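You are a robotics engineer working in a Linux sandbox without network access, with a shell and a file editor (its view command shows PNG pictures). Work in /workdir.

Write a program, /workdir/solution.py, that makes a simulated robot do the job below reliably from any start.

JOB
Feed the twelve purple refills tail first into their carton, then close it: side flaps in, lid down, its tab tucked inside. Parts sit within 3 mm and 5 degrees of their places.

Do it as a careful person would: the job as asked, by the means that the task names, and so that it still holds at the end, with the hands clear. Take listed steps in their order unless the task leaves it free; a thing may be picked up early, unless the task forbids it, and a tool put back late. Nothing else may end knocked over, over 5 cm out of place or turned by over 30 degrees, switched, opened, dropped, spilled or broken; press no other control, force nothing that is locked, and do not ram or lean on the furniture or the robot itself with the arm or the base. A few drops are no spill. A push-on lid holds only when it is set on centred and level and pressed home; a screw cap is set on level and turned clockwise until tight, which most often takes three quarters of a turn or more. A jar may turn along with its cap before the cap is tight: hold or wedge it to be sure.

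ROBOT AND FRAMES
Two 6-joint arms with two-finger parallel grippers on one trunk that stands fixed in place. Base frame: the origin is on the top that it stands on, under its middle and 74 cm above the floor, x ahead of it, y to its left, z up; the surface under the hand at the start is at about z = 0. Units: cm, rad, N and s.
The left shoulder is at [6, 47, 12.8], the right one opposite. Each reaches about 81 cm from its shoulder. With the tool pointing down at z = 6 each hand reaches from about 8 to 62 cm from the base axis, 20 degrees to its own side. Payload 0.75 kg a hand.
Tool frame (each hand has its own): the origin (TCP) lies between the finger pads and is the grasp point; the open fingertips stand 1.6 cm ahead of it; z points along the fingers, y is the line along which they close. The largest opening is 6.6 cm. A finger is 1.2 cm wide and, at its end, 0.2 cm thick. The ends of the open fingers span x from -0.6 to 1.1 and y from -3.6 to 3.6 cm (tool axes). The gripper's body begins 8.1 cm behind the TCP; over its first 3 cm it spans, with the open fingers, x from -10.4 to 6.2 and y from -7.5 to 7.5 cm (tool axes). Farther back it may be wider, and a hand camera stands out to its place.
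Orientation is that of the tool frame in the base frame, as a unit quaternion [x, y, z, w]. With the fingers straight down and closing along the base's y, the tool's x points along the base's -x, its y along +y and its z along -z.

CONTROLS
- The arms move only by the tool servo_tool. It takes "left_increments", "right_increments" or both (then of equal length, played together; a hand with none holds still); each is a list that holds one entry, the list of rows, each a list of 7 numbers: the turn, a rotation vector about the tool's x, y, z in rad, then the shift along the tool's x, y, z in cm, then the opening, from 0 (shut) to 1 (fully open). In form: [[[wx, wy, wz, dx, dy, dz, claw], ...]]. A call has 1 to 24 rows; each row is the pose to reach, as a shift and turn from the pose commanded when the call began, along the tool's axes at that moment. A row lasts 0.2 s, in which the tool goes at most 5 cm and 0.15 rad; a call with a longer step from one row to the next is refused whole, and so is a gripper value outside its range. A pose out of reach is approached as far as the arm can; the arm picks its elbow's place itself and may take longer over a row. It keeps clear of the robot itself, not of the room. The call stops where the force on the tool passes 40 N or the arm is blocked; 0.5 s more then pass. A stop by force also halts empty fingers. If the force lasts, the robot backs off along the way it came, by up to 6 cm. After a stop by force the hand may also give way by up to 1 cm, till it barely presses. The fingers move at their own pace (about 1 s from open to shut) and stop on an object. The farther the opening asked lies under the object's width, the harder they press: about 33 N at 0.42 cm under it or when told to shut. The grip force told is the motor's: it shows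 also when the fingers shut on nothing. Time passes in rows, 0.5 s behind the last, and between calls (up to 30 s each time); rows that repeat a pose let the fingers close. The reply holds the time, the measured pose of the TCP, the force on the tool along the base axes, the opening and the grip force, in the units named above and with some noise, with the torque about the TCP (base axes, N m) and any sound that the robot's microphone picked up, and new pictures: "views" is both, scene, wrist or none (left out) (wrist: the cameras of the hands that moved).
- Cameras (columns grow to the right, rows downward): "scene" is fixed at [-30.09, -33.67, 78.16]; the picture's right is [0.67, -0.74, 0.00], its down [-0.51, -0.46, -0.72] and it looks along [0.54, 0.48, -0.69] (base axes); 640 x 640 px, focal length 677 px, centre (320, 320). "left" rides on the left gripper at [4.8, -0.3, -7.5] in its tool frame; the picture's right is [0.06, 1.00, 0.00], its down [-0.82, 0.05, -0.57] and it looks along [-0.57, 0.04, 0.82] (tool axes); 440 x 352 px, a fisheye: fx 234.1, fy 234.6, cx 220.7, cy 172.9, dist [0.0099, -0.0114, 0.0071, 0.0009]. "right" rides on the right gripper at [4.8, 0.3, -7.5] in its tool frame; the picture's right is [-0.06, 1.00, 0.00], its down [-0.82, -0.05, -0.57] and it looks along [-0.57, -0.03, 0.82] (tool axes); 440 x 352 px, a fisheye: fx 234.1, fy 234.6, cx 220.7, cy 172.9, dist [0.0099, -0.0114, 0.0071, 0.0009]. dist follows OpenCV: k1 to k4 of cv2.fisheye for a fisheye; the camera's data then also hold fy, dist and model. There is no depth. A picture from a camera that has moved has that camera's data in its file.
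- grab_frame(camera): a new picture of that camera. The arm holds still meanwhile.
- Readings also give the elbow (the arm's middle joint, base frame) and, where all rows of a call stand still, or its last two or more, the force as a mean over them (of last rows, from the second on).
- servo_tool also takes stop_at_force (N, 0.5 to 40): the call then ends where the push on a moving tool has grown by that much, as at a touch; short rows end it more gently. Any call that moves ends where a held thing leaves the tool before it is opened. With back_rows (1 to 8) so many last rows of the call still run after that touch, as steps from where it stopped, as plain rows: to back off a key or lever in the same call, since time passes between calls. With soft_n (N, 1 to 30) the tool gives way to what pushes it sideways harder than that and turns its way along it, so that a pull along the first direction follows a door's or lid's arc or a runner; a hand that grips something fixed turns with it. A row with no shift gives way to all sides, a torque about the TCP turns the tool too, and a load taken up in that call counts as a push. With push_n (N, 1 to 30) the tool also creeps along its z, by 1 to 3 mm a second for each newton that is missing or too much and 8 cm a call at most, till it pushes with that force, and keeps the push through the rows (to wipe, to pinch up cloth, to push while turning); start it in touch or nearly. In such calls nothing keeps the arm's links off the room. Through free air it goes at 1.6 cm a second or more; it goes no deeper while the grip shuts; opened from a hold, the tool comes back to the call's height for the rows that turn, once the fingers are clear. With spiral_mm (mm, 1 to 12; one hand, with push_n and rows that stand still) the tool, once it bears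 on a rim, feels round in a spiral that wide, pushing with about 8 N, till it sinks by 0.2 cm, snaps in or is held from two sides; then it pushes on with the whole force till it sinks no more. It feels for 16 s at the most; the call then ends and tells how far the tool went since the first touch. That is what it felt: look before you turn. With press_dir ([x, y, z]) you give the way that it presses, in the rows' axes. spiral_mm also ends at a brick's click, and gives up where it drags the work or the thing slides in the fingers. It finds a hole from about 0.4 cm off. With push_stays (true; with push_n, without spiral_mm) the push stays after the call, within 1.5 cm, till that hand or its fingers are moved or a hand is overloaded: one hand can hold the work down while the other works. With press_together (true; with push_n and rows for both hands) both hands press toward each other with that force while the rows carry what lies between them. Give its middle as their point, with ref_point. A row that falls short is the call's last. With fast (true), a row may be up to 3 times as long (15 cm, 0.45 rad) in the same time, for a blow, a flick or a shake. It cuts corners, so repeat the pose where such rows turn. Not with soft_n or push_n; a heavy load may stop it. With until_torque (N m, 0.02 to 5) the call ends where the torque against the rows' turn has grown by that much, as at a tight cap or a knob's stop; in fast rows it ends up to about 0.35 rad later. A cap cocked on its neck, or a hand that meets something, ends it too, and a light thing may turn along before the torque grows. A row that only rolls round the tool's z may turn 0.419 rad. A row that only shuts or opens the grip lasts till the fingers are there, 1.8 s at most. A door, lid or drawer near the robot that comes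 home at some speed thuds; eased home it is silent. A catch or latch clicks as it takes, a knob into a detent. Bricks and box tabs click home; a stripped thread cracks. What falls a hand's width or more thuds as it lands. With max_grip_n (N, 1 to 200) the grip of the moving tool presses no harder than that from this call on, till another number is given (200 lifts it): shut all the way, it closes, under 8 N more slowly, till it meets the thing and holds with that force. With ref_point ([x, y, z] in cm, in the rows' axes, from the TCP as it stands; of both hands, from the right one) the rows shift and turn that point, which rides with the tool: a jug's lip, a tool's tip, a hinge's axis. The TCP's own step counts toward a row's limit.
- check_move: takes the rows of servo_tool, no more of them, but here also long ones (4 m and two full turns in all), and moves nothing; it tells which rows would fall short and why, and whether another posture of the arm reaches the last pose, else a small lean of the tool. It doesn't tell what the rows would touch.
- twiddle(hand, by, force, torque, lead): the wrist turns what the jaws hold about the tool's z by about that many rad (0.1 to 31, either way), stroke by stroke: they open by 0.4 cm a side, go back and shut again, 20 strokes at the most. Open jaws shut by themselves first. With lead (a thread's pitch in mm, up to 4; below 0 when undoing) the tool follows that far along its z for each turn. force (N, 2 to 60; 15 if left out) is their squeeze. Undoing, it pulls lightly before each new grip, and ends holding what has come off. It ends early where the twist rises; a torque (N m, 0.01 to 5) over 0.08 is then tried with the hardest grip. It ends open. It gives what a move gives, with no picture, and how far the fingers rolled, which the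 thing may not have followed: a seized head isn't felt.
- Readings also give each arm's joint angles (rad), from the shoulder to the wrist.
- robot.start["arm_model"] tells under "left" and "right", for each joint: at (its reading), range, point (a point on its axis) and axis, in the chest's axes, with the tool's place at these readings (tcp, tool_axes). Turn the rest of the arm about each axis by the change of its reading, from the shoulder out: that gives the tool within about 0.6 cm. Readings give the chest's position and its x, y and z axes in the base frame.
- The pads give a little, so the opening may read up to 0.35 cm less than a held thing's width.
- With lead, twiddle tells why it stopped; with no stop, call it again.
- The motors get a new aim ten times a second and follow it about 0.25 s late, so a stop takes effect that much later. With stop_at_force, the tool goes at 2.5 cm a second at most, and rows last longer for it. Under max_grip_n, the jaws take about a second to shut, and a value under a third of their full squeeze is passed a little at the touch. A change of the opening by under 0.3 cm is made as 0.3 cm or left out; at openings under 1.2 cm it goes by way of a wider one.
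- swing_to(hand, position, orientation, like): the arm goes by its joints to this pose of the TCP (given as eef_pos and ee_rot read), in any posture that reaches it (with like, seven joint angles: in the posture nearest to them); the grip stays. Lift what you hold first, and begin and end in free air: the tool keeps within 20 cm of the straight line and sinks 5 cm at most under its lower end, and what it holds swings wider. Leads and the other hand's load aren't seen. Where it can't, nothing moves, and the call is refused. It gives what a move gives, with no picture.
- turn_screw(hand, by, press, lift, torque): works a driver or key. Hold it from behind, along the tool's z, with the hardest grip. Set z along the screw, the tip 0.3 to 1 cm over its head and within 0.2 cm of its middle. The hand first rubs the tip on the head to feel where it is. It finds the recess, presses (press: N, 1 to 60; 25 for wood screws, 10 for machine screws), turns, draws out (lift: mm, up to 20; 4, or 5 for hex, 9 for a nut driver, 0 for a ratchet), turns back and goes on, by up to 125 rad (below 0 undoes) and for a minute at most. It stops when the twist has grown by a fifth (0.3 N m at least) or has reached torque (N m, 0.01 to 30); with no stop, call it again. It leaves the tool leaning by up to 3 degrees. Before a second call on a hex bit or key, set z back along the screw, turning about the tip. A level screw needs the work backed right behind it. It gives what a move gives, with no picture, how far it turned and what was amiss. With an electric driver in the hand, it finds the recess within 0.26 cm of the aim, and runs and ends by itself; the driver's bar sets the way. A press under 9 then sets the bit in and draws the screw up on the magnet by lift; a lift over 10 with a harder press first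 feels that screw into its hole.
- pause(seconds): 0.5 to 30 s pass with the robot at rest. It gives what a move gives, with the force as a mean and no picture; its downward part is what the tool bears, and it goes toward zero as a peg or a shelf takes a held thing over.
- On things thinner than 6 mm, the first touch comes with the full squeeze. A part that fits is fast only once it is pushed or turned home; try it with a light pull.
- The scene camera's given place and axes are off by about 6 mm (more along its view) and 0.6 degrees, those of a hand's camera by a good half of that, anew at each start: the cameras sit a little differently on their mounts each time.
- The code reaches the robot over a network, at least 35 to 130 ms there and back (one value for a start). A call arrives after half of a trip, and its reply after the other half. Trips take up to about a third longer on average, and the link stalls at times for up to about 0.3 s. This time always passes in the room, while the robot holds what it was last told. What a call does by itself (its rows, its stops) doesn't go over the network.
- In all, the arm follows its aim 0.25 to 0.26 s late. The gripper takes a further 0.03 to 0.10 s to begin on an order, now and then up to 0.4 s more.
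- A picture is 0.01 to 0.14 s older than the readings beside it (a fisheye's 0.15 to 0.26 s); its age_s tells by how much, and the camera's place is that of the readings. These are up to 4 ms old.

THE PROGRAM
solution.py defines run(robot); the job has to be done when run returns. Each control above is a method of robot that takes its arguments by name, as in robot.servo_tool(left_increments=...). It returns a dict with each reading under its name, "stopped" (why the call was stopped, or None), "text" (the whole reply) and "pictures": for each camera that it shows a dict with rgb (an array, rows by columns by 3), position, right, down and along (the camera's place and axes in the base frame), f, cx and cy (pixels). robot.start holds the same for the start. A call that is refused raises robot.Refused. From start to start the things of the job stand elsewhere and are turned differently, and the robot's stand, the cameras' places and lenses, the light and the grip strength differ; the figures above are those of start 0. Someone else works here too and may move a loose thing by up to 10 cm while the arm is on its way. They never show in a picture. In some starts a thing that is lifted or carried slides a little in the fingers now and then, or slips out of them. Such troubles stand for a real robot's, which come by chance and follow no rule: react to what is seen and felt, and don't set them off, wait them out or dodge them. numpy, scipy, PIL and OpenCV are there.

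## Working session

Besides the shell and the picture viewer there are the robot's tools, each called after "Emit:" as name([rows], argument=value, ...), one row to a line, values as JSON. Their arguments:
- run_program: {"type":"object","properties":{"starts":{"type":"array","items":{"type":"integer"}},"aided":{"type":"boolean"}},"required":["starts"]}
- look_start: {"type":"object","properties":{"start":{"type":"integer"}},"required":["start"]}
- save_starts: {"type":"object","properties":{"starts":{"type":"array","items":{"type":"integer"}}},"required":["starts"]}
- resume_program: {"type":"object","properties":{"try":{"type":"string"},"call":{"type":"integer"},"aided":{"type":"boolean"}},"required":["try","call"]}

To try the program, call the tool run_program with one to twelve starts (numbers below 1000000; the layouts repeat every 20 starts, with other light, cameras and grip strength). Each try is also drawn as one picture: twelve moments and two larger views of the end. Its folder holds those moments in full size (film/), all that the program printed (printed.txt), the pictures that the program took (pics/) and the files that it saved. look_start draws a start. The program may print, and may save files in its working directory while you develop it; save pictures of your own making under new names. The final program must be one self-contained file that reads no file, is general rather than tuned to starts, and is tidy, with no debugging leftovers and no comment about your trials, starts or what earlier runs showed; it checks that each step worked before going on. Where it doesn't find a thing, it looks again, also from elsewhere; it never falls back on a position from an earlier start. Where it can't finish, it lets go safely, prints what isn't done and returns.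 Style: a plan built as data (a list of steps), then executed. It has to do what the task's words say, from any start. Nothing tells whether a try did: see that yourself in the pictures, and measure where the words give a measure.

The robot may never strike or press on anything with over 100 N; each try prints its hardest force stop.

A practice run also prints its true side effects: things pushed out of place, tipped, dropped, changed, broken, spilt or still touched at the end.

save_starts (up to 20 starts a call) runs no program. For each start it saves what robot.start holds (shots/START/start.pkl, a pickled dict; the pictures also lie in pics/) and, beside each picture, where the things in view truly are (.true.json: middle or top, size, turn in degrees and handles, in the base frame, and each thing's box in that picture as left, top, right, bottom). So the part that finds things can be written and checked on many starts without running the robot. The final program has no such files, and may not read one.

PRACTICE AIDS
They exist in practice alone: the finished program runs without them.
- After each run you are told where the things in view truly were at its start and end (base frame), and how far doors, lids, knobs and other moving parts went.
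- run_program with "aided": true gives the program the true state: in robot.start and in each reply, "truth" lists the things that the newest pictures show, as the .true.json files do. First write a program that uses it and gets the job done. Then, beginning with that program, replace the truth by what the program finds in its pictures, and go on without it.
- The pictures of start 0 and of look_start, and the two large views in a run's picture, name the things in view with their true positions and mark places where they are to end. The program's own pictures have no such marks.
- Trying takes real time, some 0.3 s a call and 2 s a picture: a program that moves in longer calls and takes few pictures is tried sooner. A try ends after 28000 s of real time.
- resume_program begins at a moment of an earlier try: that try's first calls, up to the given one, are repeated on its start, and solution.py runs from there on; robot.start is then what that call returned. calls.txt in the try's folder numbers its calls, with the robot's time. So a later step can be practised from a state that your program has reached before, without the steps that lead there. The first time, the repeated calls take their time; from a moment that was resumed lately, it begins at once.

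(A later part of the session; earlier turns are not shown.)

```bash
cd /workdir; for f in e83 e89 e94 y_fill y_fine y_up y_watch; do echo "#### $f"; cat src/$f.py; done
```

```text
#### e83
GRASP=19.5
def pick(arm):
    slot = next((slot for slot in arm.cell.slots if slot[1] * arm.side > 0), None)
    x, y = slot[0], abs(slot[1])
    over, head = steep(arm, x, y + 0.7, 22.3), steep(arm, x, y + 0.7, GRASP)
    arm.move(steep(arm, x, y, 26), over, opening=2.6)
    arm.cell.survey()
    arm.look()
    arm.settle(over, 0.3, 1)
    arm.move(head, speed=1.2)
    arm.settle(head, 0.15, 2)
    arm.look()
    arm.grip(0, 5)
    arm.load = Load(arm, slot)
    p, R = arm.pose()
    arm.load.depth = SLOT_FOOT+LENGTH-(p+R@TIP)[2]
    arm.cell.slots.remove(slot)
    arm.move((p + [0, 0, 6], R), speed=1.2)
def led(arm,pose):
    p,R=arm.as_read(*pose); lead=np.mean(arm.leads[-5:],0)
    return p+lead[:3],turn(lead[3:])@R
Goal=namedtuple('Goal','x y z lean')
INWARD=1.0
def posed(load,tail,lean):
    R=turn([-load.arm.side*np.radians(INWARD),0,0])@load.pose(tail,lean)[1]
    return np.asarray(tail,float)-R@load.tail,R
def way(load,g):
    arm=load.arm; out=-arm.side
    goal=np.array([g.x+BIAS[arm.name],g.y*out+BIASY[arm.name],g.z]); room=np.clip(g.x+1.85,.1,.8)
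    return goal,lambda t,u,back=0:posed(load,goal+[-room*t-back,-out*(.55*u+back),4.5*u],g.lean)
def error(load,g):
    goal,at=way(load,g); return load.where()[0]-goal,np.degrees(turn_of(load.arm.pose()[1]@at(0,0)[1].T))
def stroke(load,g,prev,learn=True):
    arm=load.arm; goal,at=way(load,g); slack=DEAD_BAND*[-1,1,1,1,-1,-1]
    rows=[]
    if prev is not None:
        was=way(load,prev)[1]; rows=[was(0,0,.35),was(.2,.3,.35),was(.7,.7,.25)]
        a,b=was(1,1,.2)[0],at(1,1)[0]; k=2+int(abs(a-b)[1]/.25)
        rows+=[(a+(b-a)*(i+1)/k,at(1,1)[1]) for i in range(k)]+[at(1,1)]*2
    rows+=[at(t,t) for t in (.8,.6,.4,.25,.1,0,0,0)]
    arm.play([(*led(arm,r),slack) for r in rows])
    p,R=arm.reading(); lead=np.r_[arm.aim[0]-p,turn_of(arm.aim[1]@R.T)]
    arm.leads.append(lead)
    log('lead',D.step[12:],arm.name[0],lead[:3],np.degrees(lead[3:]))
def note(load,g,tag):
    arm=load.arm; arm.locate(); dump('stroke %s'%D.step[12:]); tail,up=load.where(); e,off=error(load,g)
    log('ob',D.n,'  held',leans(),'  ',tag,'e',e,off,'mid',(tail+9*up)[:2])
def lower(load,n):
    arm=load.arm; out=-arm.side; mouth=load.where()[0]; g=goal_of(n,load); prev=None
    first=not hasattr(arm,'leads'); trial=Goal(-.6,1.0,4,0)
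    top=way(load,trial if first else g)[1](1,1); end=top[0]+top[1]@load.tail
    for z in (15,11):
        arm.move(load.pose([*(end+(mouth-end)*(z-end[2])/12)[:2],z],0),speed=1)
    arm.move(top,speed=1)
    if first:
        p,R=arm.reading(); arm.leads=[np.r_[arm.aim[0]-p,turn_of(arm.aim[1]@R.T)]]
        for i in range(3): stroke(load,trial,prev); arm.leads=arm.leads[i==0:]; prev=trial
        arm.locate()
    for i in range(12):
        stroke(load,g,prev); prev=g
        for look in (0,1):
            e,off=error(load,g)
            bad=max(abs(e[1])/.15,abs(e[2])/.2,abs(off).max()/.6,abs(off[1])/.25,abs(e[0])/.08)
            good=bad<1+.1*i
            if look or not (good or i==0): break
            note(load,g,'go%d'%i)
        log('all',D.step[12:],arm.name[0],i,e,off)
        if good: break
def _lg(arm, tight):
    load=arm.load; arm.load = None; before=arm.pose()
    arm.grip(0.4,5)
    p, R = arm.pose(); log('all','   opened',p-before[0],np.degrees(turn_of(R@before[1].T)),arm.width(),'tip',p+R@TIP,'depth %.2f'%load.depth)
    arm.move((p + [0, 0, 1.6], R), speed=.4)
    arm.move(steep(arm, -.3, 0, 24),speed=1)
    arm.move(steep(arm, -.3, 0, 26.5),opening=5.3)
    keep(arm,arm.locate() or arm.camera(),'fill'); log('ob',D.n,D.step[12:],leans())
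    arm.move(steep(arm, 0, 12, 27))
_let_go=_lg
def feed(cell, attempt, hand, n):
    arm = cell.arms[hand]; other,=[a for a in cell.arms.values() if a is not arm]
    if abs(other.pose()[0][1]) < 22: park(other)
    if arm.load is None: pick(arm)
    enter(arm.load, np.clip(XS[n]-.8,-1.75,-.3), -0.9 * arm.side)
    lower(arm.load, n)
    let_go(arm, False)
BIAS={'left':-.02,'right':.07}; BIASY={'left':.06,'right':-.06}
XS=[1.63-.652*(k//2)+.13*(-1)**k for k in range(12)]
def goal_of(n,load):
    top=18-load.depth   # from the tail to the fingertip
    return Goal(XS[n],1.55,(20.6 if n<1 else 20.4 if n>9 else 20.1)-top,0.0)
PLAN[4:16]=[Step(f"feed refill {n + 1}", feed, (('left','right')[n%2], n), 2) for n in range(12)]
def put_back(arm): pass
def rods():
    T=[(*(np.array(t['centre'])-D.O),t['tilt']) for t in D.truth if t['name']=='purple ink refill']
    return sorted([r for r in T if abs(r[1])<4],key=lambda r:-r[0])
def pivot():
    for t in D.truth:
        if t['name'].endswith('lid'): return 'c%+.0f%+.0f'%tuple(10*(np.array(t['pivot'])-D.O-[2.1,0,0])[:2])
    return 'c?'
def leans():
    S=rods()
    return pivot()+' '+' | '.join(' '.join('%.1f:%.0f%s'%(r[0],abs(r[1])*10-10,'' if r[3]==90 else '/%d'%abs(90-r[3])) for r in S if r[1]*s>0) for s in (-1,1))
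D.trace=False
def carry_out(cell,step,_c=carry_out):
    if step.words in('look',): state_of(cell,PLAN.index(step)+D.first)
    return _c(cell,step)
fill_only()
#### e89

def peek(arm,tag,wait=1.0):
    if wait: arm.cell.call('pause',seconds=wait)
    cam=arm.camera(); log('ob',D.n,tag,leans()); return cam
def nail(arm,x,z,tilt=32):
    R=arm.tilted(tilt)
    return np.array([x,-.1*arm.side,z])-R@TIP,R
def tipof(arm):
    p,R=arm.pose(); return p+R@TIP
def stroke(arm,x0,goal,z=19.2):
    arm.move(nail(arm,x0+.3,20.6),opening=0,speed=1); arm.locate()
    arm.move(nail(arm,x0,20.1),speed=.5); arm.settle(nail(arm,x0,20.1))
    arm.move(nail(arm,x0,z),speed=.25)
    a=tipof(arm); way=[a]
    for k in range(8):
        gap=goal-tipof(arm)[0]
        if gap>-.1: break
        p,R=arm.pose(); arm.move((p+[max(gap,-.7),0,a[2]-.15-tipof(arm)[2]],R),speed=.12); way.append(tipof(arm))
    peek(arm,'pushed %s'%' '.join('%.2f'%w[0] for w in way),0)
    p,R=arm.pose(); arm.move((p+[0,0,1.0],R),speed=.2); peek(arm,'up %s'%tipof(arm))
def comb(cell,attempt):
    arm=cell.arms['left']
    arm.move(steep(arm,0,4,28),nail(arm,0,24),opening=4); arm.locate(); peek(arm,'begin')
    for a,b in ((-.25,-1.25),(.25,-.62),(.72,-.03)): stroke(arm,a,b)
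    arm.move(nail(arm,0,23)); arm.move(steep(arm,-.5,.5,24.5),opening=5.3); keep(arm,peek(arm,'out'),'fill')
    arm.move(steep(arm,0,4,28),steep(arm,0,12,27)); state_of(cell,17)
PLAN[16:]=[Step('comb',comb,(),1)]
#### e94
WATCH='nothing'
def flat(arm, x, y, height, opening=0.0, twist=10, tilt=64):
    return fingertip(arm, arm.tilted(tilt) @ turn([0, 0, np.radians(twist) * arm.side]), x, y, height, opening)
def nail(arm,x,h,tilt=40,roll=0):
    return fingertip(arm,arm.tilted(tilt,roll),x,0,h,0)
def corner(arm,width=None):
    p,R=arm.pose(); return p+R@TIP-R[:,1]*np.sign(R[0,1])*(arm.width() if width is None else width)/2-[0,0,RIM]
def spread(arm,done,tag,first=1.3,last=OPENING):
    ws=np.linspace(first,last,100); goal=next((w for w in ws if done(corner(arm,w))),last)
    steps=int(abs(goal-arm.opening)/.31)
    if steps: arm.play([(*arm.aim,arm.slack)]*steps,np.linspace(arm.opening,goal,steps+1)[1:].tolist())
    watch(arm,tag+' est %.1f'%lid_at(corner(arm)))
def crease_tab(cell,attempt):
    left,right=cell.arms.values()
    for arm in (left,right): arm.move(steep(arm,0,10,28),opening=5); arm.locate()
    anvil=flat(left,3.75,1.85,2.5,0,56,68)
    left.move(flat(left,2.5,3.5,5,0,56,68),opening=0); left.locate()
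    left.move(flat(left,2.7,1.85,3,0,56,68),anvil,speed=.7); left.settle(anvil); watch(left,'anvil')
    at=lambda x,h:nail(right,x,h,40,-35)
    right.move(at(6,7),opening=0); right.locate(); right.move(at(6,4),speed=1); right.settle(at(6,4)); watch(right,'behind')
    right.move(at(4.1,4),speed=.25); watch(right,'sweep')
    right.move(at(3.6,3.7),speed=.15); watch(right,'sweep')
    right.move(at(3.6,6),steep(right,1,7,28),speed=1); watch(right,'off')
    left.move(flat(left,3,4.5,3.4,0,56,68),speed=.7); stand_by(left)
def fold_flap(cell, attempt, hand, x, opening, twist):
    arm = cell.arms[hand]
    stand_by(arm)
    cell.survey()
    arm.look()
    arm.move(flat(arm, -1, 6, 2, opening, twist),opening=opening)
    arm.locate()
    outside, under, bent, down = (flat(arm, x, y, height, opening, twist)
                                  for y, height in ((5.2, 0.9), (3.6, 0.9), (2.2, 1.5), (0.9, 0.65)))
    arm.move(outside)
    arm.locate()
    arm.settle(outside)
    arm.move(under, bent, speed=0.5)
    arm.move(down, speed=0.5); arm.relax()
    arm.locate(); watch(arm,'down %.2f'%corner(arm)[1])
def lid_at(tip):
    x,z=(tip[[0,2]]+[[-1.4,.48],[-.5,.08]]-[2.03,.1]).T
    return np.degrees(np.arctan2(z,-x)-np.arcsin(np.minimum(1,.15/np.hypot(x,z)))).min()
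def press(arm,angle): spread(arm,lambda tip:lid_at(tip)<angle,'press %d'%angle)
def lower_lid(cell, attempt):
    left, right = cell.arms.values()
    for x, h, opening, twist in ((-0.5, .75, 4.2, 24), (-0.5, .65, 3.0, 32), (-0.5, .5, 2.3, 38), (-0.5, .5, 1.65, 40)):
        if opening==2.3: spread(right,lambda tip:tip[2]<.36,'flap',5.2)
        left.glide(flat(left, x, .9, h, opening, twist), opening); watch(left,'draw')
    left.relax()
    p,R=right.pose(); right.move((p+[0,-1.5,.5],R),(p+[0,-4.5,1],R),speed=.4); watch(right,'out')
    pose=flat(right,-.1,1.5,.2,6.0,67,82); R=pose[1]
    right.move((pose[0]+[0,-4,1.2],R),opening=4); right.locate()
    right.move((pose[0]+[0,0,1.2],R),speed=1,opening=0); right.move(pose,speed=.5); right.locate(); right.settle(pose,.2); right.relax(); watch(right,'over')
    right.grip(1.3)
    press(right,39); 
    p,R=left.pose(); left.move((p+[0,1.5,.3],R),(p+[0,4.5,.6],R),speed=.4); watch(left,'off')
    for a in (32,24): press(right,a)
    left.move(steep(left, -3, 7, 25))
def tuck_tab(cell,attempt):
    left,right=cell.arms.values()
    above = astride(left, -2.8, 3.8, OPENING, 13)
    left.move((above[0] + [0, 4, 0.6], above[1]),opening=OPENING); left.locate()
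    left.move(above); left.locate(); left.settle(above)
    beside=astride(left,-2.8,.6,OPENING,13)
    left.move(beside,speed=.3); left.relax(); left.locate(); watch(left,'beside')
    for x in (-2.4,-2.08): spread(left,lambda tip:tip[0]>x,'pinch',6.6,4.6)
    press(right,18); press(right,12)
    left.grip(left.opening+.35,2); left.grip(6.6,2); watch(left,'loose')
    left.move(astride(left,-3.3,3,OPENING,13),speed=1); left.move(steep(left,0,4,26)); watch(left,'away')
    for a in (7,3,-1,-5): press(right,a)
    right.grip(3); watch(right,'up'); stand_by(right); cell.call('pause',seconds=3); watch(right,'end')
PLAN[17:]=[Step('crease',crease_tab,(),1),Step("fold in the right flap", fold_flap, ("right", 0.1, 5.6, 80), 1),
    Step("fold in the left flap", fold_flap, ("left", -0.5, OPENING, 20), 1),
    Step("bring the lid down", lower_lid, (), 1),Step('tuck',tuck_tab,(),1)]
#### y_fill

# ---- fill study hooks
import json
_let_go=let_go
def dump(tag):
    if D.truth: log('truth',json.dumps(dict(tag=tag,n=D.n,O=D.O.tolist(),truth=D.truth)))
def let_go(arm,*a,**k):
    arm.cell.picture(arm.name); p,R=arm.pose(); tail,up=arm.load.where() if arm.load else (p*0,p*0)
    log('release',D.step,arm.name[0],tail,np.degrees(up[:2])); dump('held '+D.step)
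    _let_go(arm,*a,**k); dump(D.step)
def close_up(cell,attempt):
    arm=cell.arms['left']
    for y,z in ((-1,27),(0.5,24.5)):
        arm.move(steep(arm,-0.5,y,z+1.5),opening=5.3); arm.move(steep(arm,-0.5,y,z),speed=1); cell.call('pause',seconds=1)
        keep(arm,arm.look(),'fill'); dump('end')
    arm.move(steep(arm,0,0,27),steep(arm,0,12,27))
def fill_only():
    PLAN[16:]=[Step('look',close_up,(),1)]
def fill_and_close():
    PLAN.insert(16,Step('look',close_up,(),1))
#### y_fine

def tip_of(self,finger=0):
    p,R=self.pose(); return p+R@TIP+R[:,1]*np.sign(R[0,1])*finger*self.width()/2
def stepped(self,change,slack):
    step=self.jacobian(self.joints())@(change+slack-self.slack)
    return self.aim[0]+step[:3],turn(step[3:])@self.aim[1],slack
def relax(self):
    self.play([self.stepped(np.zeros(6),np.clip(self.slack,-.2*DEAD_BAND,.2*DEAD_BAND))])
def nudge(self,dx=0,dz=0,opening=None,pace=.2,**options):
    J=self.jacobian(self.joints())[:,:2]
    motion=self.cell.axes.T@(J[:3]+np.cross(J[3:].T,self.reading()[1]@TIP).T)
    change=np.r_[dx/motion[0,0],dz/motion[2,1],0,0,0,0]
    count=int(max(abs(dx),abs(dz))/pace)+1; slack=np.where(change,.8*DEAD_BAND*np.sign(change),self.slack)
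    if opening is not None: self.opening=opening
    before=self.tip(); r0=self.reading()
    ok=self.play([self.stepped(change*min(1,(i+1)/count),slack) for i in range(count+1)],**options)
    self.meant=self.pose()
    log('nudge',D.n,self.name[0],'%.2f %.2f'%(dx,dz),self.tip()-before)
    return ok
def trim(self,x=None,h=None,finger=0,within=.08,tries=3):
    for _ in range(tries):
        tip=self.tip(finger); gap=[0 if x is None else x-tip[0],0 if h is None else RIM+h-tip[2]]
        gap=np.where(np.abs(gap)>within,gap,0)
        if not gap.any(): break
        self.nudge(*gap)
Arm.tip,Arm.stepped,Arm.relax,Arm.nudge,Arm.trim=tip_of,stepped,relax,nudge,trim
#### y_up

def rods():
    T=[(*(np.array(t['centre'])-D.O),t['tilt'],(t['yaw']+90)%180-90) for t in D.truth if t['name']=='purple ink refill']
    return sorted([r for r in T if abs(r[1])<4],key=lambda r:-r[0])
def pivot():
    for t in D.truth:
        if t['name'].endswith('lid'): return 'c%+.0f%+.0f'%tuple(10*(np.array(t['pivot'])-D.O-[2.1,0,0])[:2])
    return 'c?'
def leans():
    S=rods()
    return pivot()+' '+' '.join('%d'%round(10*r[0]) for r in S)+' L'+''.join('%d'%min(9,abs(90-r[3])) for r in S)+' y'+''.join('%d'%max(0,round(abs(r[1])*10-10)) for r in S)+' tw'+''.join('%+d'%np.clip(r[4],-9,9) for r in S)
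def peek(arm,tag,wait=1.0):
    if wait: arm.cell.call('pause',seconds=wait)
    cam=arm.camera(); log('ob',D.n,tag,leans()); return cam
def angles():
    d={t['name'][18:]:t for t in D.truth if 'now' in t}
    return ' '.join('%s%.0f'%(k[:3],v['now']) for k,v in sorted(d.items()))
def watch(arm,tag):
    arm.cell.picture('scene'); S=rods()
    log('ob',D.n,arm.name[0],tag,tips(arm),angles(),pivot(),'L'+''.join('%d'%min(9,abs(90-r[3])) for r in S))
#### y_watch

_m=Arm.move
def move(self,*a,**k):
    _m(self,*a,**k)
    if self.pose()[0][2]<23.5 and sys._getframe(1).f_code.co_name!='settle' and WATCH in D.step: watch(self,sys._getframe(1).f_code.co_name)
Arm.move=move
def glide(self,*a,**k):
    ok=_glide(self,*a,**k)
    if WATCH in D.step: watch(self,'g '+sys._getframe(1).f_code.co_name)
    return ok
Arm.glide=glide
def grip(self,*a,**k):
    ok=_grip(self,*a,**k)
    if WATCH in D.step: watch(self,'grip')
    return ok
Arm.grip=grip
Arm.settle=_settle
def carry_out(cell,step,_c=carry_out):
    if 'tuck' in step.words: state_of(cell,PLAN.index(step)+D.first)
    return _c(cell,step)
D.trace=False
```

```bash
cd /workdir; cat src/z_dbg.py; cat vw.py; cat score.py | head -60
```

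```text
# ---- development hooks
import pickle,sys,zlib,base64
np.set_printoptions(precision=2,suppress=True,linewidth=170)
class D: n=0; truth=None; O=None; cell=None; step=''; S=None; first=0; last=99; keep=False; trace=True
def log(name,*a): print(*a,file=open(name+'.txt','a'))
_call=Cell.call
def call(self,control,**a):
    r=_call(self,control,**a); D.n+=1; D.cell=self
    if D.O is None and self.robot.start.get('truth'):
        for t in self.robot.start['truth']:
            if t['name'].endswith('lid'): D.O=np.array([18.8,t['pivot'][1],0])
    if r.get('truth') and control=='grab_frame': D.truth=r['truth']
    if r.get('stopped') and not ('tuck' in D.step and 'held thing' in r['stopped']): print(f'[{D.n}] STOP',D.step,r['stopped'][:70])
    extra=[l for l in r.get('text','').split('\n') if not l.startswith(('clock','left_','right_','chest','left joints','right joints'))]
    if extra and control!='grab_frame': log('extra',D.n,D.step,extra)
    return r
Cell.call=call
def keep(arm,cam,tag):
    pickle.dump(dict(rgb=cam.rgb,p=cam.p,R=cam.R,f=cam.f,c=cam.c,k=cam.k,arm=arm.name,pose=arm.pose(),mount=(arm.mount.p,arm.mount.R),truth=D.truth,O=D.O,slots=list(arm.cell.slots)),open(f'{D.n:04d}_{arm.name[0]}_{tag}.pkl','wb'))
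_locate=Arm.locate
def locate(self):
    p0,R0=self.pose(); cam=_locate(self); p,R=self.pose()
    log('locate',f'[{D.n}] {self.name[0]} {D.step}','LOST' if cam is None else '',p,'jump',p-p0,np.degrees(turn_of(R@R0.T)).round(1))
    return cam
Arm.locate=locate
_above=view_from_above
def view_from_above(arm):
    cam=_above(arm); keep(arm,cam,'top'); log('close',D.n,'TOP %.1f'%lid_angle(cam),flap_shows(cam,1),flap_shows(cam,-1),parts()); return cam
def tips(a):
    p,R=a.pose(); c=R[:,1]*np.sign(R[0,1]); w=a.width()
    return 'F%s B%s w%.2f %.0fN'%((p+R@TIP-c*w/2)[[0,2]]-[0,RIM],(p+R@TIP+c*w/2)[[0,2]]-[0,RIM],w,a.cell.state[a.name+'_gripper_force']) if w>.3 else 'T%s'%((p+R@TIP)-[0,0,RIM])
def parts():
    if not D.truth: return ''
    d={t['name'][18:]:t for t in D.truth if 'now' in t}
    return ' '.join('%s %g'%(k[:3],v['now']) for k,v in sorted(d.items()))+(' %s'%(np.array(d['lid']['pivot'])-D.O).round(1)[:2] if 'lid' in d else '')
def inside():
    if not D.truth: return ''
    T=[(*(t['centre']-D.O),t['tilt']) for t in D.truth if 'refill' in t['name'] and 'carton' not in t['name'] and abs(t['centre'][1]-D.O[1])<4 and 'board' not in t['name']]
    return ' '.join('(%.1f %.1f|%g%s)'%(t[0],t[1],t[3],' HIGH%.1f'%t[2] if t[2]>10.7 else '') for t in sorted(T,key=lambda t:(t[1]>0,-t[0])))
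_glide=Arm.glide
def glide(self,*a,**k):
    ok=_glide(self,*a,**k)
    if D.trace and D.O is not None: self.cell.picture('scene')
    log('close',D.n,self.name[0],sys._getframe(1).f_code.co_name,tips(self),parts()); return ok
Arm.glide=glide
_grip=Arm.grip
def grip(self,*a,**k):
    ok=_grip(self,*a,**k)
    if 'tuck' in D.step and sys._getframe(1).f_code.co_name=='sink_tab':
        if D.trace and D.O is not None: self.cell.picture('scene')
        log('close',D.n,self.name[0],'loosen',tips(self),parts())
    return ok
Arm.grip=grip
_settle=Arm.settle
def settle(self,*a,**k):
    _settle(self,*a,**k)
    if 'tuck' in D.step and sys._getframe(1).f_code.co_name in('hold_lid','pinch_tab') and self.pose()[0][2]<23.5:
        if D.trace and D.O is not None: self.cell.picture('scene')
        log('close',D.n,self.name[0],'settled',tips(self),parts(),'est %.1f'%lid_under(self.cell.arms['right']))
Arm.settle=settle
_swing_of=swing_of
def swing_of(*a):
    r=_swing_of(*a); log('log',D.n,'swing',r if r is None else round(np.degrees(r),1)); return r
def held(load,tag):
    if not D.truth: return
    tail,up=load.where(); mid=tail+9*up
    T=[(np.array(t['centre'])-D.O,t['tilt']) for t in D.truth if t['name']=='purple ink refill']
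    c,tilt=min(T,key=lambda t:np.linalg.norm(t[0]-mid))
    log('held',D.n,D.step,load.arm.name[0],tag,c-mid,tilt,'w %.2f %.0fN'%(load.arm.width(),load.arm.cell.state[load.arm.name+'_gripper_force']))
_inspect=Load.inspect
def inspect(self,view):
    held(self,'mouth'); return _inspect(self,view)
Load.inspect=inspect
_creep=Arm.creep
def creep(self,*a):
    if self.load: held(self.load,'low')
    return _creep(self,*a)
Arm.creep=creep
def state_of(cell,number):
    cam=lambda c:{k:v for k,v in c.__dict__.items() if k!='rgb'}
    d=dict(cell=dict({k:v for k,v in cell.__dict__.items() if k not in('robot','state','arms')},view=cam(cell.view)),O=D.O,n=D.n,number=number,arms={h:dict({k:v for k,v in a.__dict__.items() if k not in('cell','mount','offsets','given','brightest')},
        mount=cam(a.mount),offsets=(a.offsets.seen,a.offsets.firmness,a.offsets.pull)) for h,a in cell.arms.items()})
    print('STATE',D.n,repr(base64.b85encode(zlib.compress(pickle.dumps(d)))),file=open(f'state_{number}_{D.n}.txt','w'))
def restore(robot,S):
    S=pickle.loads(zlib.decompress(base64.b85decode(S)))
    def cam(d): m=Camera.__new__(Camera); m.__dict__.update(d); m.rgb=np.zeros((352,440,3),np.uint8); return m
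    cell=Cell.__new__(Cell); cell.robot=robot; cell.state=dict(robot.start); cell.__dict__.update(S['cell']); cell.view=cam(cell.view); cell.arms={}
    if 'left_eef_pos' not in robot.start: cell.state.update(robot.pause(seconds=.5))
    D.n=S['n']; D.O=S['O']; D.first=S['number']
    for h,s in S['arms'].items():
        a=Arm.__new__(Arm); a.cell=cell; s=dict(s); a.mount=cam(s.pop('mount')); a.offsets=o=Offsets(); o.seen,o.firmness,o.pull=s.pop('offsets'); a.__dict__.update(s); cell.arms[h]=a
        firm=block_diag(*o.firmness); inv=np.linalg.inv(np.eye(len(firm))+firm@o.kernel(o.seen,o.seen)); o.weights,o.gain=inv@np.concatenate(o.pull),inv@firm
    return cell
_carry=carry_out
def carry_out(cell,step):
    number=PLAN.index(step)+D.first; D.step=step.words
    if number in (4,): state_of(cell,number)
    ok=_carry(cell,step)
    if 4<=number: log('log',D.n,step.words,inside())
    return ok
_run=run
def run(robot):
    global Cell
    if D.S:
        cell=restore(robot,D.S); Cell=lambda robot:cell; del PLAN[:D.first]
    _run(robot); print(parts())
_enter=enter
def enter(load,x,y):
    _move=Arm.move; zs=[]
    def move(self,*a,**k): _move(self,*a,**k); zs.append(round(load.where()[0][2],1))
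    Arm.move=move
    try: _enter(load,x,y)
    finally: Arm.move=_move; log('carry',D.step,load.arm.name[0],*zs)
import sys,pickle,numpy as np,cv2
sys.path.insert(0,'.')
import final_v2 as F
def cam(d):
    c=F.Camera.__new__(F.Camera); c.rgb,c.p,c.R,c.f,c.c,c.k=d['rgb'],d['p'],d['R'],d['f'],d['c'],d['k']; return c
def ortho(c,z=19.5,s=60):
    X,Y=np.meshgrid(np.arange(3,-3,-1/s),np.arange(3.2,-3.2,-1/s),indexing='ij')
    uv=c.project(np.stack([X,Y,X*0+z],-1)).astype(np.float32)
    return cv2.remap(c.rgb,uv[...,0],uv[...,1],cv2.INTER_CUBIC)
if __name__=='__main__':
    ims=[]
    for f in sys.argv[1:]:
        d=pickle.load(open(f,'rb')); c=cam(d); o=ortho(c); print(f,c.p.round(2))
        o=(255*(o/255.)**.6).astype(np.uint8)
        ims.append(o)
    while len(ims)%3 and len(ims)>3: ims.append(ims[0]*0)
    out=np.vstack([np.hstack(ims[i:i+3]) for i in range(0,len(ims),3)])
    cv2.imwrite('v.png',out[...,::-1])
import sys,json,glob,numpy as np
from fc import pack
for f in sorted(glob.glob('runs/*/truth.txt')):
    try: J=[json.loads(l) for l in open(f)]
    except Exception: continue
    K=[j for j in J if j['tag']=='end']
    if not K: continue
    R=pack(K[-1]); E=[]
    rows=[[r for r in R if r[1]*s>0] for s in (-1,1)]
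    if any(len(r)!=6 for r in rows): continue
    for row in rows: E+=[(r[0]-(1.63-.652*k),abs(r[1])-1.3,r[4],abs(90-r[3])) for k,r in enumerate(row)]
    E=np.array(E); d=np.hypot(E[:,0],E[:,1]); tw=abs(E[:,2])*(E[:,3]>0)
    print(f[5:-10].replace('_start',':'),'pos max %.2f n>.3 %d | y %.2f | twist max %d n>4 %d | lean %s'%(d.max(),(d>.3).sum(),1.3+E[:,1].mean(),tw.max(),(tw>4).sum(),''.join('%d'%e for e in E[:6,3])))
```

```bash
cd /workdir; ls runs | grep -E '^(119|12[0-9])_'; for r in runs/119_*; do echo $r; grep -v held $r/ob.txt | cut -c1-170; cat $r/carry.txt | tail -5; done; ls runs/119_start1384
```

```text
119_start1021
119_start1384
120_start1021
121_start1021
122_start1021
123_start1021
124_start1021
125_start1021
126_start1021
127_start1021
128_start1021
129_start1021
runs/119_start1021
61 1 c-1-1 -0.2:3/13 | 
94 2 c-0+1 0.1:1/13 | 1.9:3/3
123 3 c-0-1 1.8:3/2 1.3:3/2 | 1.9:2/1
157 4 c-0+1 1.8:2/2 1.4:1/2 | 2.0:3/1 0.8:1
188 5 c-0-1 1.8:3/2 1.4:3/2 0.8:3/3 | 2.0:2/1 1.1:-1/2
216 6 c-0+1 1.8:2/2 1.4:1/2 0.7:1/2 | 2.0:3/1 1.1:1/2 0.2:3/1
245 7 c-0-1 1.8:3/2 1.4:3/2 0.7:3/2 -0.3:3 | 2.0:2/1 1.1:0/2 0.4:1/2
273 8 c-0+1 1.8:2/2 1.4:1/2 0.8:1/2 0.1:2/2 | 2.0:3/1 1.1:1/2 0.4:3/2 -0.1:2/3
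302 9 c-0+0 1.8:3/2 1.4:2/2 0.8:2/2 0.2:3/3 -0.4:2/4 | 1.9:3/1 1.0:0/2 0.4:2/2 -0.1:1/3
332 10 c-1+1 1.8:2/1 1.3:2/1 0.7:1/1 0.2:2/2 -0.5:2/2 | 1.9:3/1 1.0:1/1 0.4:3/2 -0.1:2/2 -1.1:3
364 11 c-1+0 1.8:3/1 1.3:3/1 0.7:2/1 0.2:3/2 -0.4:3/2 -1.6:3 | 1.9:3/1 1.0:0/1 0.4:2/2 -0.2:1/2 -0.8:2/2
392 12 c-1+0 1.7:2/1 1.3:2/1 0.7:2/1 0.1:2/2 -0.5:2/2 -1.1:1/4 | 1.9:3/1 1.0:1/1 0.4:3/2 -0.2:2/2 -0.7:3/3 -1.3:2/4
feed refill 8 r 22.8 22.6 21.5 20.9 18.3
feed refill 9 l 22.7 22.6 21.5 21.0 20.9 19.9 18.1
feed refill 10 r 22.7 22.7 21.5 18.3
feed refill 11 l 22.8 22.7 21.5 20.9 20.9 18.3
feed refill 12 r 22.8 22.6 21.5 20.9 18.5
runs/119_start1384
60 1 c-1-1 1.8:3 | 
95 2 c-0+1 1.8:2 | 1.4:3
126 3 c-0-1 1.8:3 1.1:3 | 1.5:2
155 4 c-0+1 2.0:2/1 1.4:1/2 | 1.7:3/2 0.6:3
187 5 c-0-1 2.0:3/1 1.5:3/2 0.5:3 | 1.8:2/2 1.2:1/2
215 6 c-0+1 2.0:2/1 1.5:1/2 0.5:1 | 1.8:3/2 1.2:3/2 0.1:3
247 7 c-0-1 2.0:3/1 1.5:3/2 0.9:3/2 0.0:3 | 1.8:2/2 1.3:2/2 0.6:2/2
275 8 c-0+1 2.0:2/1 1.5:2/2 0.9:1/3 0.4:1/3 | 1.8:3/2 1.3:3/2 0.7:3/3 -0.4:3
feed refill 6 r 22.7 22.6 21.5 20.9 18.4
feed refill 7 l 22.7 22.6 21.6 20.9 20.7 21.2 18.2
feed refill 8 r 22.8 22.6 21.5 20.9 18.3
feed refill 9 l 22.9 22.5 21.7 20.9 20.8 21.0 20.9 20.9 20.8 19.8 19.7
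feed refill 9 l 22.9 22.9 21.5 20.8 20.9 21.0 20.9 20.9 21.1 19.7 19.6
0060_l_fill.pkl
0095_r_fill.pkl
0126_l_fill.pkl
0155_r_fill.pkl
0187_l_fill.pkl
0215_r_fill.pkl
0247_l_fill.pkl
0275_r_fill.pkl
all.txt
calls.txt
carry.txt
film
film.png
held.txt
lead.txt
locate.txt
log.txt
ob.txt
pics
printed.txt
release.txt
solution.py
state_4_28.txt
truth.txt
```

```bash
cd /workdir; cat runs/119_start1384/held.txt; cat runs/119_start1021/held.txt | tail -5; tail -8 runs/119_start1384/log.txt | cut -c1-200; ls runs/119_start1384/pics | tail -12; grep -c . runs/119_start1384/all.txt; grep -v opened runs/119_start1021/all.txt | cut -c1-80 | head -50
```

```text
42 feed refill 1 l mouth [ 0.01 -0.1  -0.22] 90 w 0.05 33N
77 feed refill 2 r mouth [-0.07  0.07 -0.13] 90 w 0.05 33N
111 feed refill 3 l mouth [ 0.04 -0.1  -0.23] 90 w 0.04 33N
141 feed refill 4 r mouth [-0.05  0.06 -0.12] 90 w 0.04 33N
171 feed refill 5 l mouth [ 0.07 -0.18 -0.2 ] 91 w 0.05 33N
202 feed refill 6 r mouth [-0.05  0.13 -0.12] 90 w 0.04 32N
232 feed refill 7 l mouth [ 0.06 -0.2  -0.74] 90 w 0.04 33N
262 feed refill 8 r mouth [-0.05  0.02 -0.13] 90 w 0.04 33N
290 feed refill 9 l mouth [ 0.11 -0.11 -0.04] 90 w 0.05 33N
304 feed refill 9 l mouth [ 0.07 -0.16 -0.  ] 90 w 0.05 33N
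260 feed refill 8 r mouth [-0.07  0.04 -0.03] 90 w 0.03 32N
287 feed refill 9 l mouth [-0.03 -0.15 -0.12] 90 w 0.06 32N
318 feed refill 10 r mouth [-0.02  0.04 -0.1 ] 89 w 0.06 33N
347 feed refill 11 l mouth [ 0.01 -0.02 -0.05] 90 w 0.03 33N
379 feed refill 12 r mouth [-0.07 -0.02  0.01] 90 w 0.06 33N
216 feed refill 6 (2.0 -1.2|89) (1.5 -1.1|88) (0.5 -1.1|90) (1.8 1.3|88) (1.2 1.3|88) (0.1 1.3|90)
232 swing 0.0
248 feed refill 7 (2.0 -1.3|89) (1.5 -1.3|88) (0.9 -1.3|88) (0.0 -1.3|90) (1.8 1.2|88) (1.3 1.2|88) (0.6 1.2|88)
262 swing 0.8
276 feed refill 8 (2.0 -1.2|89) (1.5 -1.2|88) (0.9 -1.1|87) (0.4 -1.1|87) (1.8 1.3|88) (1.3 1.3|88) (0.7 1.3|87) (-0.4 1.3|90)
290 swing 0.2
304 swing -0.5
313 feed refill 9 (2.1 -1.2|89) (1.5 -1.2|88) (1.0 -1.1|87) (0.5 -1.1|87) (-1.7 -0.9|90 HIGH30.5) (1.8 1.3|89) (1.3 1.3|88) (0.7 1.3|87) (-0.4 1.3|90)
310_left.json
310_left.png
313_left.json
313_left.png
319_scene.json
319_scene.png
320_left.json
320_left.png
333_scene.json
333_scene.png
334_left.json
334_left.png
19
1 l 0 [-0.13 -0.04  0.  ] [-0.17  0.34  0.1 ]
1 l 1 [-0.14 -0.    0.05] [0.02 0.31 0.02]
1 l 2 [-0.02 -0.03 -0.03] [-0.01  0.11 -0.08]
2 r 0 [ 0.01 -0.1  -0.08] [-0.1  -0.04  0.17]
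3 l 0 [ 0.05 -0.02  0.  ] [-0.17 -0.01 -0.19]
4 r 0 [ 0.02 -0.15 -0.18] [-0.3 -0.1 -0.4]
4 r 1 [-0.   -0.03  0.04] [ 0.12 -0.13 -0.09]
5 l 0 [ 0.04 -0.02 -0.05] [ 0.14  0.03 -0.06]
6 r 0 [ 0.02 -0.07 -0.07] [-0.13 -0.02 -0.03]
7 l 0 [-0.02 -0.05 -0.03] [-0.06 -0.18  0.2 ]
8 r 0 [-0.03 -0.02 -0.  ] [-0.09  0.05  0.01]
9 l 0 [-0.02 -0.06 -0.04] [-0.09  0.03  0.1 ]
10 r 0 [ 0.16 -0.03  0.14] [ 0.08 -0.2  -0.17]
10 r 1 [-0.01  0.01  0.04] [ 0.11 -0.08 -0.02]
11 l 0 [0.25 0.1  0.07] [ 0.21 -0.21  0.06]
11 l 1 [0.1  0.03 0.  ] [-0.07 -0.08  0.19]
11 l 2 [-0.05 -0.02  0.09] [-0.05  0.06  0.02]
12 r 0 [-0.03 -0.06  0.08] [0.04 0.09 0.23]
```

```bash
cd /workdir; cat runs/127_start1021/ob.txt runs/128_start1021/ob.txt | cut -c1-200; cat runs/143_start1021/ob.txt | cut -c1-200; cat fc.py
```

```text
397 begin c-1+0 1.9 1.7 1.3 1.0 0.7 0.4 0.1 -0.2 -0.5 -0.7 -1.1 -1.3 lean 111112222344 y 322123222312 tw 205120000013
405 pushed -0.29 -0.95 -1.25 c-1+0 1.9 1.7 1.3 1.0 0.6 0.4 0.1 -0.2 -0.5 -1.2 -1.5 -1.8 lean 111112222011 y 322123222312 tw 205120100913
408 up [-1.31  0.14 19.66] c-1+0 1.9 1.7 1.3 1.0 0.6 0.4 0.1 -0.2 -0.5 -1.1 -1.6 -1.9 lean 111112222000 y 322123222312 tw 205120100113
418 pushed 0.29 -0.22 -0.63 c-1+0 1.9 1.7 1.2 1.0 0.7 0.4 0.1 -0.6 -0.9 -1.2 -1.6 -1.9 lean 011112211000 y 322123212312 tw 205120090199
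421 up [-0.73 -0.12 19.84] c-1+0 1.9 1.7 1.2 1.0 0.7 0.4 0.1 -0.5 -0.8 -1.1 -1.6 -1.9 lean 011112200000 y 322123222312 tw 205120001144
431 pushed 0.75 0.25 -0.12 c-1+0 1.8 1.6 1.1 0.9 0.5 0.2 -0.3 -0.6 -0.9 -1.2 -1.6 -1.9 lean 000000111000 y 322123222322 tw 999999001099
434 up [-0.21 -0.09 20.11] c-1+0 1.8 1.6 1.1 0.9 0.5 0.2 -0.2 -0.5 -0.8 -1.1 -1.6 -1.9 lean 000000000000 y 322123222322 tw 456551000055
444 pushed 1.19 0.69 0.55 c-1+0 1.8 1.6 0.8 0.6 0.3 0.0 -0.3 -0.6 -0.9 -1.2 -1.6 -1.9 lean 002211111000 y 322123222322 tw 991110001099
447 up [ 0.43  0.05 19.86] c-1+0 1.8 1.6 0.5 0.2 -0.1 -0.3 -0.6 -0.9 -1.2 -1.4 -1.8 -2.0 lean 004443333211 y 321123222322 tw 525110000012
455 pushed 1.48 1.27 1.09 c-1+0 1.8 1.6 0.5 0.2 -0.1 -0.3 -0.6 -0.9 -1.2 -1.4 -1.8 -2.0 lean 004443332211 y 321123222322 tw 395110000012
458 up [ 1.04  0.07 19.75] c-1+0 1.8 1.6 0.5 0.2 -0.1 -0.3 -0.6 -0.9 -1.2 -1.4 -1.8 -2.0 lean 004443332211 y 321123222322 tw 395110000012
462 out c-1+0 1.8 1.6 0.5 0.2 -0.1 -0.3 -0.6 -0.9 -1.2 -1.4 -1.8 -2.0 lean 004443332211 y 321123222322 tw 395110000012
397 begin c-1+0 1.9 1.7 1.3 1.0 0.7 0.4 0.1 -0.2 -0.5 -0.7 -1.1 -1.3 lean 111112222344 y 322123222312 tw 205120000013
405 pushed -0.41 -0.85 -1.30 c-1+0 1.9 1.7 1.2 1.0 0.7 0.4 0.2 -0.1 -0.5 -1.1 -1.5 -1.7 lean 011112222011 y 322123222312 tw 305120000933
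408 up [-1.38  0.03 20.03] c-1+1 1.9 1.7 1.2 1.0 0.7 0.4 0.1 -0.1 -0.5 -1.1 -1.6 -2.0 lean 011112222000 y 322123222312 tw 305120000313
416 pushed 0.19 -0.39 -0.60 c-1+0 1.9 1.7 1.2 1.0 0.7 0.4 0.1 -0.5 -0.9 -1.1 -1.6 -1.9 lean 011112200000 y 322123212312 tw 305120190999
419 up [-0.73  0.11 19.88] c-1+0 1.9 1.7 1.2 1.0 0.7 0.4 0.1 -0.4 -0.8 -1.1 -1.6 -1.9 lean 011112200000 y 322123222312 tw 305120100334
429 pushed 0.64 0.07 0.06 c-1+0 1.9 1.7 1.2 1.0 0.7 0.1 -0.1 -0.5 -0.8 -1.1 -1.6 -1.9 lean 011110000000 y 322123222312 tw 305129299999
432 up [-0.16  0.27 19.56] c-1+1 1.8 1.6 1.1 0.8 0.5 0.1 -0.2 -0.5 -0.8 -1.1 -1.6 -1.9 lean 000000000000 y 322123222322 tw 415112031556
436 out c-1+1 1.8 1.6 1.1 0.8 0.5 0.1 -0.2 -0.5 -0.8 -1.1 -1.6 -1.9 lean 000000000000 y 322123222322 tw 415112031556
448 l anvil T[3.89 1.86 2.7 ] lef113 lid126 rig118 tuc12 c-1+1 L000000000000
452 r behind T[6.03 0.07 4.02] lef113 lid126 rig118 tuc12 c-1+1 L00000000000
454 r sweep T[ 4.4  -0.06  3.85] lef113 lid122 rig118 tuc48 c-1+0 L00000000000
456 r sweep T[ 3.81 -0.13  3.7 ] lef113 lid118 rig118 tuc81 c-1-1 L00000000000
458 r off T[ 0.53 -5.85  7.2 ] lef113 lid118 rig118 tuc41 c-1-1 L00000000000
474 r down -0.80 F[-0.09  0.64] B[0.92 5.61] w5.61 0N lef113 lid118 rig16 tuc40 c-0+0 L000000000000
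486 l down 0.92 F[-0.55  0.62] B[5.66 2.62] w6.60 0N lef16 lid117 rig19 tuc39 c-1-2 L000000000000
488 l draw F[-0.53  0.97] B[3.3  2.49] w4.19 0N lef23 lid98 rig18 tuc38 c-1+0 L000000000000
490 l draw F[-0.36  0.69] B[2.1  2.09] w2.91 0N lef16 lid74 rig19 tuc38 c-1+0 L000000000000
492 r flap est 4.5 F[-0.19  0.38] B[0.95 6.24] w6.60 0N lef16 lid74 rig8 tuc38 c-1+0 L000000000000
494 l draw F[-0.43  0.59] B[1.39 1.84] w2.29 0N lef11 lid58 rig8 tuc38 c-1+0 L000000000000
496 l draw F[-0.59  0.4 ] B[0.72 1.39] w1.71 0N lef5 lid38 rig8 tuc38 c-1+0 L00000000000
499 r out F[-0.24  1.57] B[0.85 7.42] w6.60 0N lef7 lid40 rig10 tuc38 c-1+0 L00000000000
507 r over T[ 1.01 -1.12  2.83] lef6 lid39 rig9 tuc38 c-1+0 L0000000000
510 r press 39 est 39.5 F[0.7  2.07] B[1.4  3.71] w1.80 0N lef6 lid37 rig9 tuc37 c-1+0 L0000000000
512 l off F[-0.81  1.18] B[0.48 2.19] w1.71 0N lef9 lid38 rig9 tuc37 c-1+0 L0000000000
514 r press 32 est 30.2 F[0.54 1.47] B[1.61 3.99] w2.76 0N lef7 lid29 rig7 tuc37 c-1+0 L0000000000
516 r press 24 est 25.1 F[0.29 1.26] B[1.64 4.48] w3.53 0N lef6 lid24 rig6 tuc37 c-1+0 L0000000000
526 l beside F[-3.07  0.76] B[ 3.36 -0.72] w6.60 0N lef6 lid25 rig6 tuc47 c-1+0 L000000
528 l pinch est 4.3 F[-2.36  0.54] B[ 2.71 -0.63] w5.21 0N lef6 lid25 rig6 tuc85 c-1+0 L000000
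530 l pinch est 3.6 F[-2.09  0.46] B[ 2.38 -0.57] w4.59 0N lef6 lid25 rig6 tuc96 c-1+0 L0000000
532 r press 18 est 18.8 F[0.18 0.98] B[1.9  5.02] w4.43 0N lef4 lid15 rig4 tuc90 c-1+0 L000000
534 r press 12 est 12.4 F[0.08 0.71] B[2.03 5.29] w5.02 0N lef3 lid8 rig3 tuc88 c-1+0 L000000
537 l loose F[-3.07  0.69] B[ 3.36 -0.8 ] w6.60 0N lef3 lid8 rig3 tuc88 c-1+0 L000000
540 l away F[-3.17  5.13] B[3.43 5.13] w6.60 0N lef3 lid8 rig3 tuc88 c-1+0 L000000
542 r press 7 est 6.3 F[-0.04  0.45] B[2.12 5.49] w5.52 0N lef2 lid1 rig2 tuc84 c-1+0 L000000
544 r press 3 est 6.2 F[-0.07  0.45] B[2.2  5.77] w5.83 0N lef1 lid0 rig1 tuc83 c-1+0 L000000
546 r press -1 est 5.2 F[-0.16  0.42] B[2.37 6.36] w6.51 0N lef1 lid-0 rig1 tuc83 c-1+0 L000000
547 r press -5 est 5.2 F[-0.16  0.42] B[2.37 6.36] w6.51 0N lef1 lid-0 rig1 tuc83 c-1+0 L000000
549 r up F[0.44 1.87] B[1.6  4.63] w3.01 0N lef1 lid0 rig1 tuc83 c-1+0 L000000
552 r end F[-3.41  6.24] B[3.19 6.21] w6.60 0N lef1 lid0 rig1 tuc83 c-1+0 L000000
import sys,json,numpy as np
def pack(j):
    O=np.array(j['O']); R=[]
    for t in j['truth']:
        if t['name']=='purple ink refill' and abs(t['centre'][1]-O[1])<4 and t['centre'][2]<25:
            yaw=(t['yaw']+90)%180-90
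            R.append((*(np.array(t['centre'])-O),t['tilt'],yaw,t['yaw']))
    return sorted(R,key=lambda r:-r[0])
def top(j):
    O=np.array(j['O']); s=''
    for t in j['truth']:
        if t['name'].endswith('lid'): s+='t%+.0f%+.0f '%tuple(10*(np.array(t['pivot'])-O-[2.05,0,0])[:2])
    return s
def f(r):
    return '%.1f%s%.0f%s%d%+d%s'%(r[0],'LR'[int(r[1]>0)],abs(r[1])*10-10,'/' if r[3]!=90 else '|',abs(90-r[3]),r[4],'^%.1f'%(r[2]-10.5) if r[2]>10.7 else '')
def fmt(j): return top(j)+' '.join(f(r) for r in pack(j))
def errs(j):
    R=pack(j); out=[]
    for s in (-1,1):
        row=[r for r in R if r[1]*s>0]
        if len(row)!=6: return 'n/a'
        out.append([(r[0]-(1.63-.652*k),abs(r[1])-1.33,r[4],abs(90-r[3])) for k,r in enumerate(row)])
    E=[out[(k+i)%2][k] for k in range(6) for i in range(2)]
    return 'dx '+' '.join('%+3.0f'%(100*e[0]) for e in E)+' | dy '+' '.join('%.0f'%(-10*e[1]) for e in E)+' | tw '+' '.join('%d'%e[2] for e in E)+' | lean '+''.join('%d'%e[3] for e in E)+' | worst %.2f %.1f'%(max(np.hypot(e[0],e[1]) for e in E),max(np.hypot(e[2]*(e[3]>0),e[3]) for e in E))
if __name__=='__main__':
    mode=sys.argv[1]
    for d in sys.argv[2:]:
        J=[json.loads(l) for l in open(d+'/truth.txt')]
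        if mode=='steps':
            print(d[5:])
            for j in J:
                if j['tag'].startswith('feed'): print(' ',j['tag'][12:],fmt(j))
        elif mode=='early':
            print(d[5:])
            for j in J[:24]:
                if 'trial' not in j['tag'] and 'held' not in j['tag']: print(' ',j['tag'].replace('feed refill ',''),fmt(j))
        elif mode=='err':
            K=[j for j in J if j['tag']=='end']; print(d[5:],top(K[-1]),errs(K[-1])) if K else print(d,'no end')
        else:
            for j in J:
                if j['tag'].split()[0] in mode.split(','): print(' ',j['n'],j['tag'],fmt(j))
```

```bash
cd /workdir; python3 vw.py runs/119_start1021/039*_fill.pkl runs/128_start1021/*_fill.pkl; ls runs/119_start1021/*.pkl | tail -4
```

```text
runs/119_start1021/0392_r_fill.pkl [ 0.28 -1.14 35.88]
runs/119_start1021/0397_l_fill.pkl [-0.23 -0.3  36.04]
runs/128_start1021/0436_l_fill.pkl [2.000e-02 1.070e+00 3.324e+01]
runs/119_start1021/0364_l_fill.pkl
runs/119_start1021/0392_r_fill.pkl
runs/119_start1021/0397_l_fill.pkl
runs/119_start1021/0401_l_fill.pkl
```

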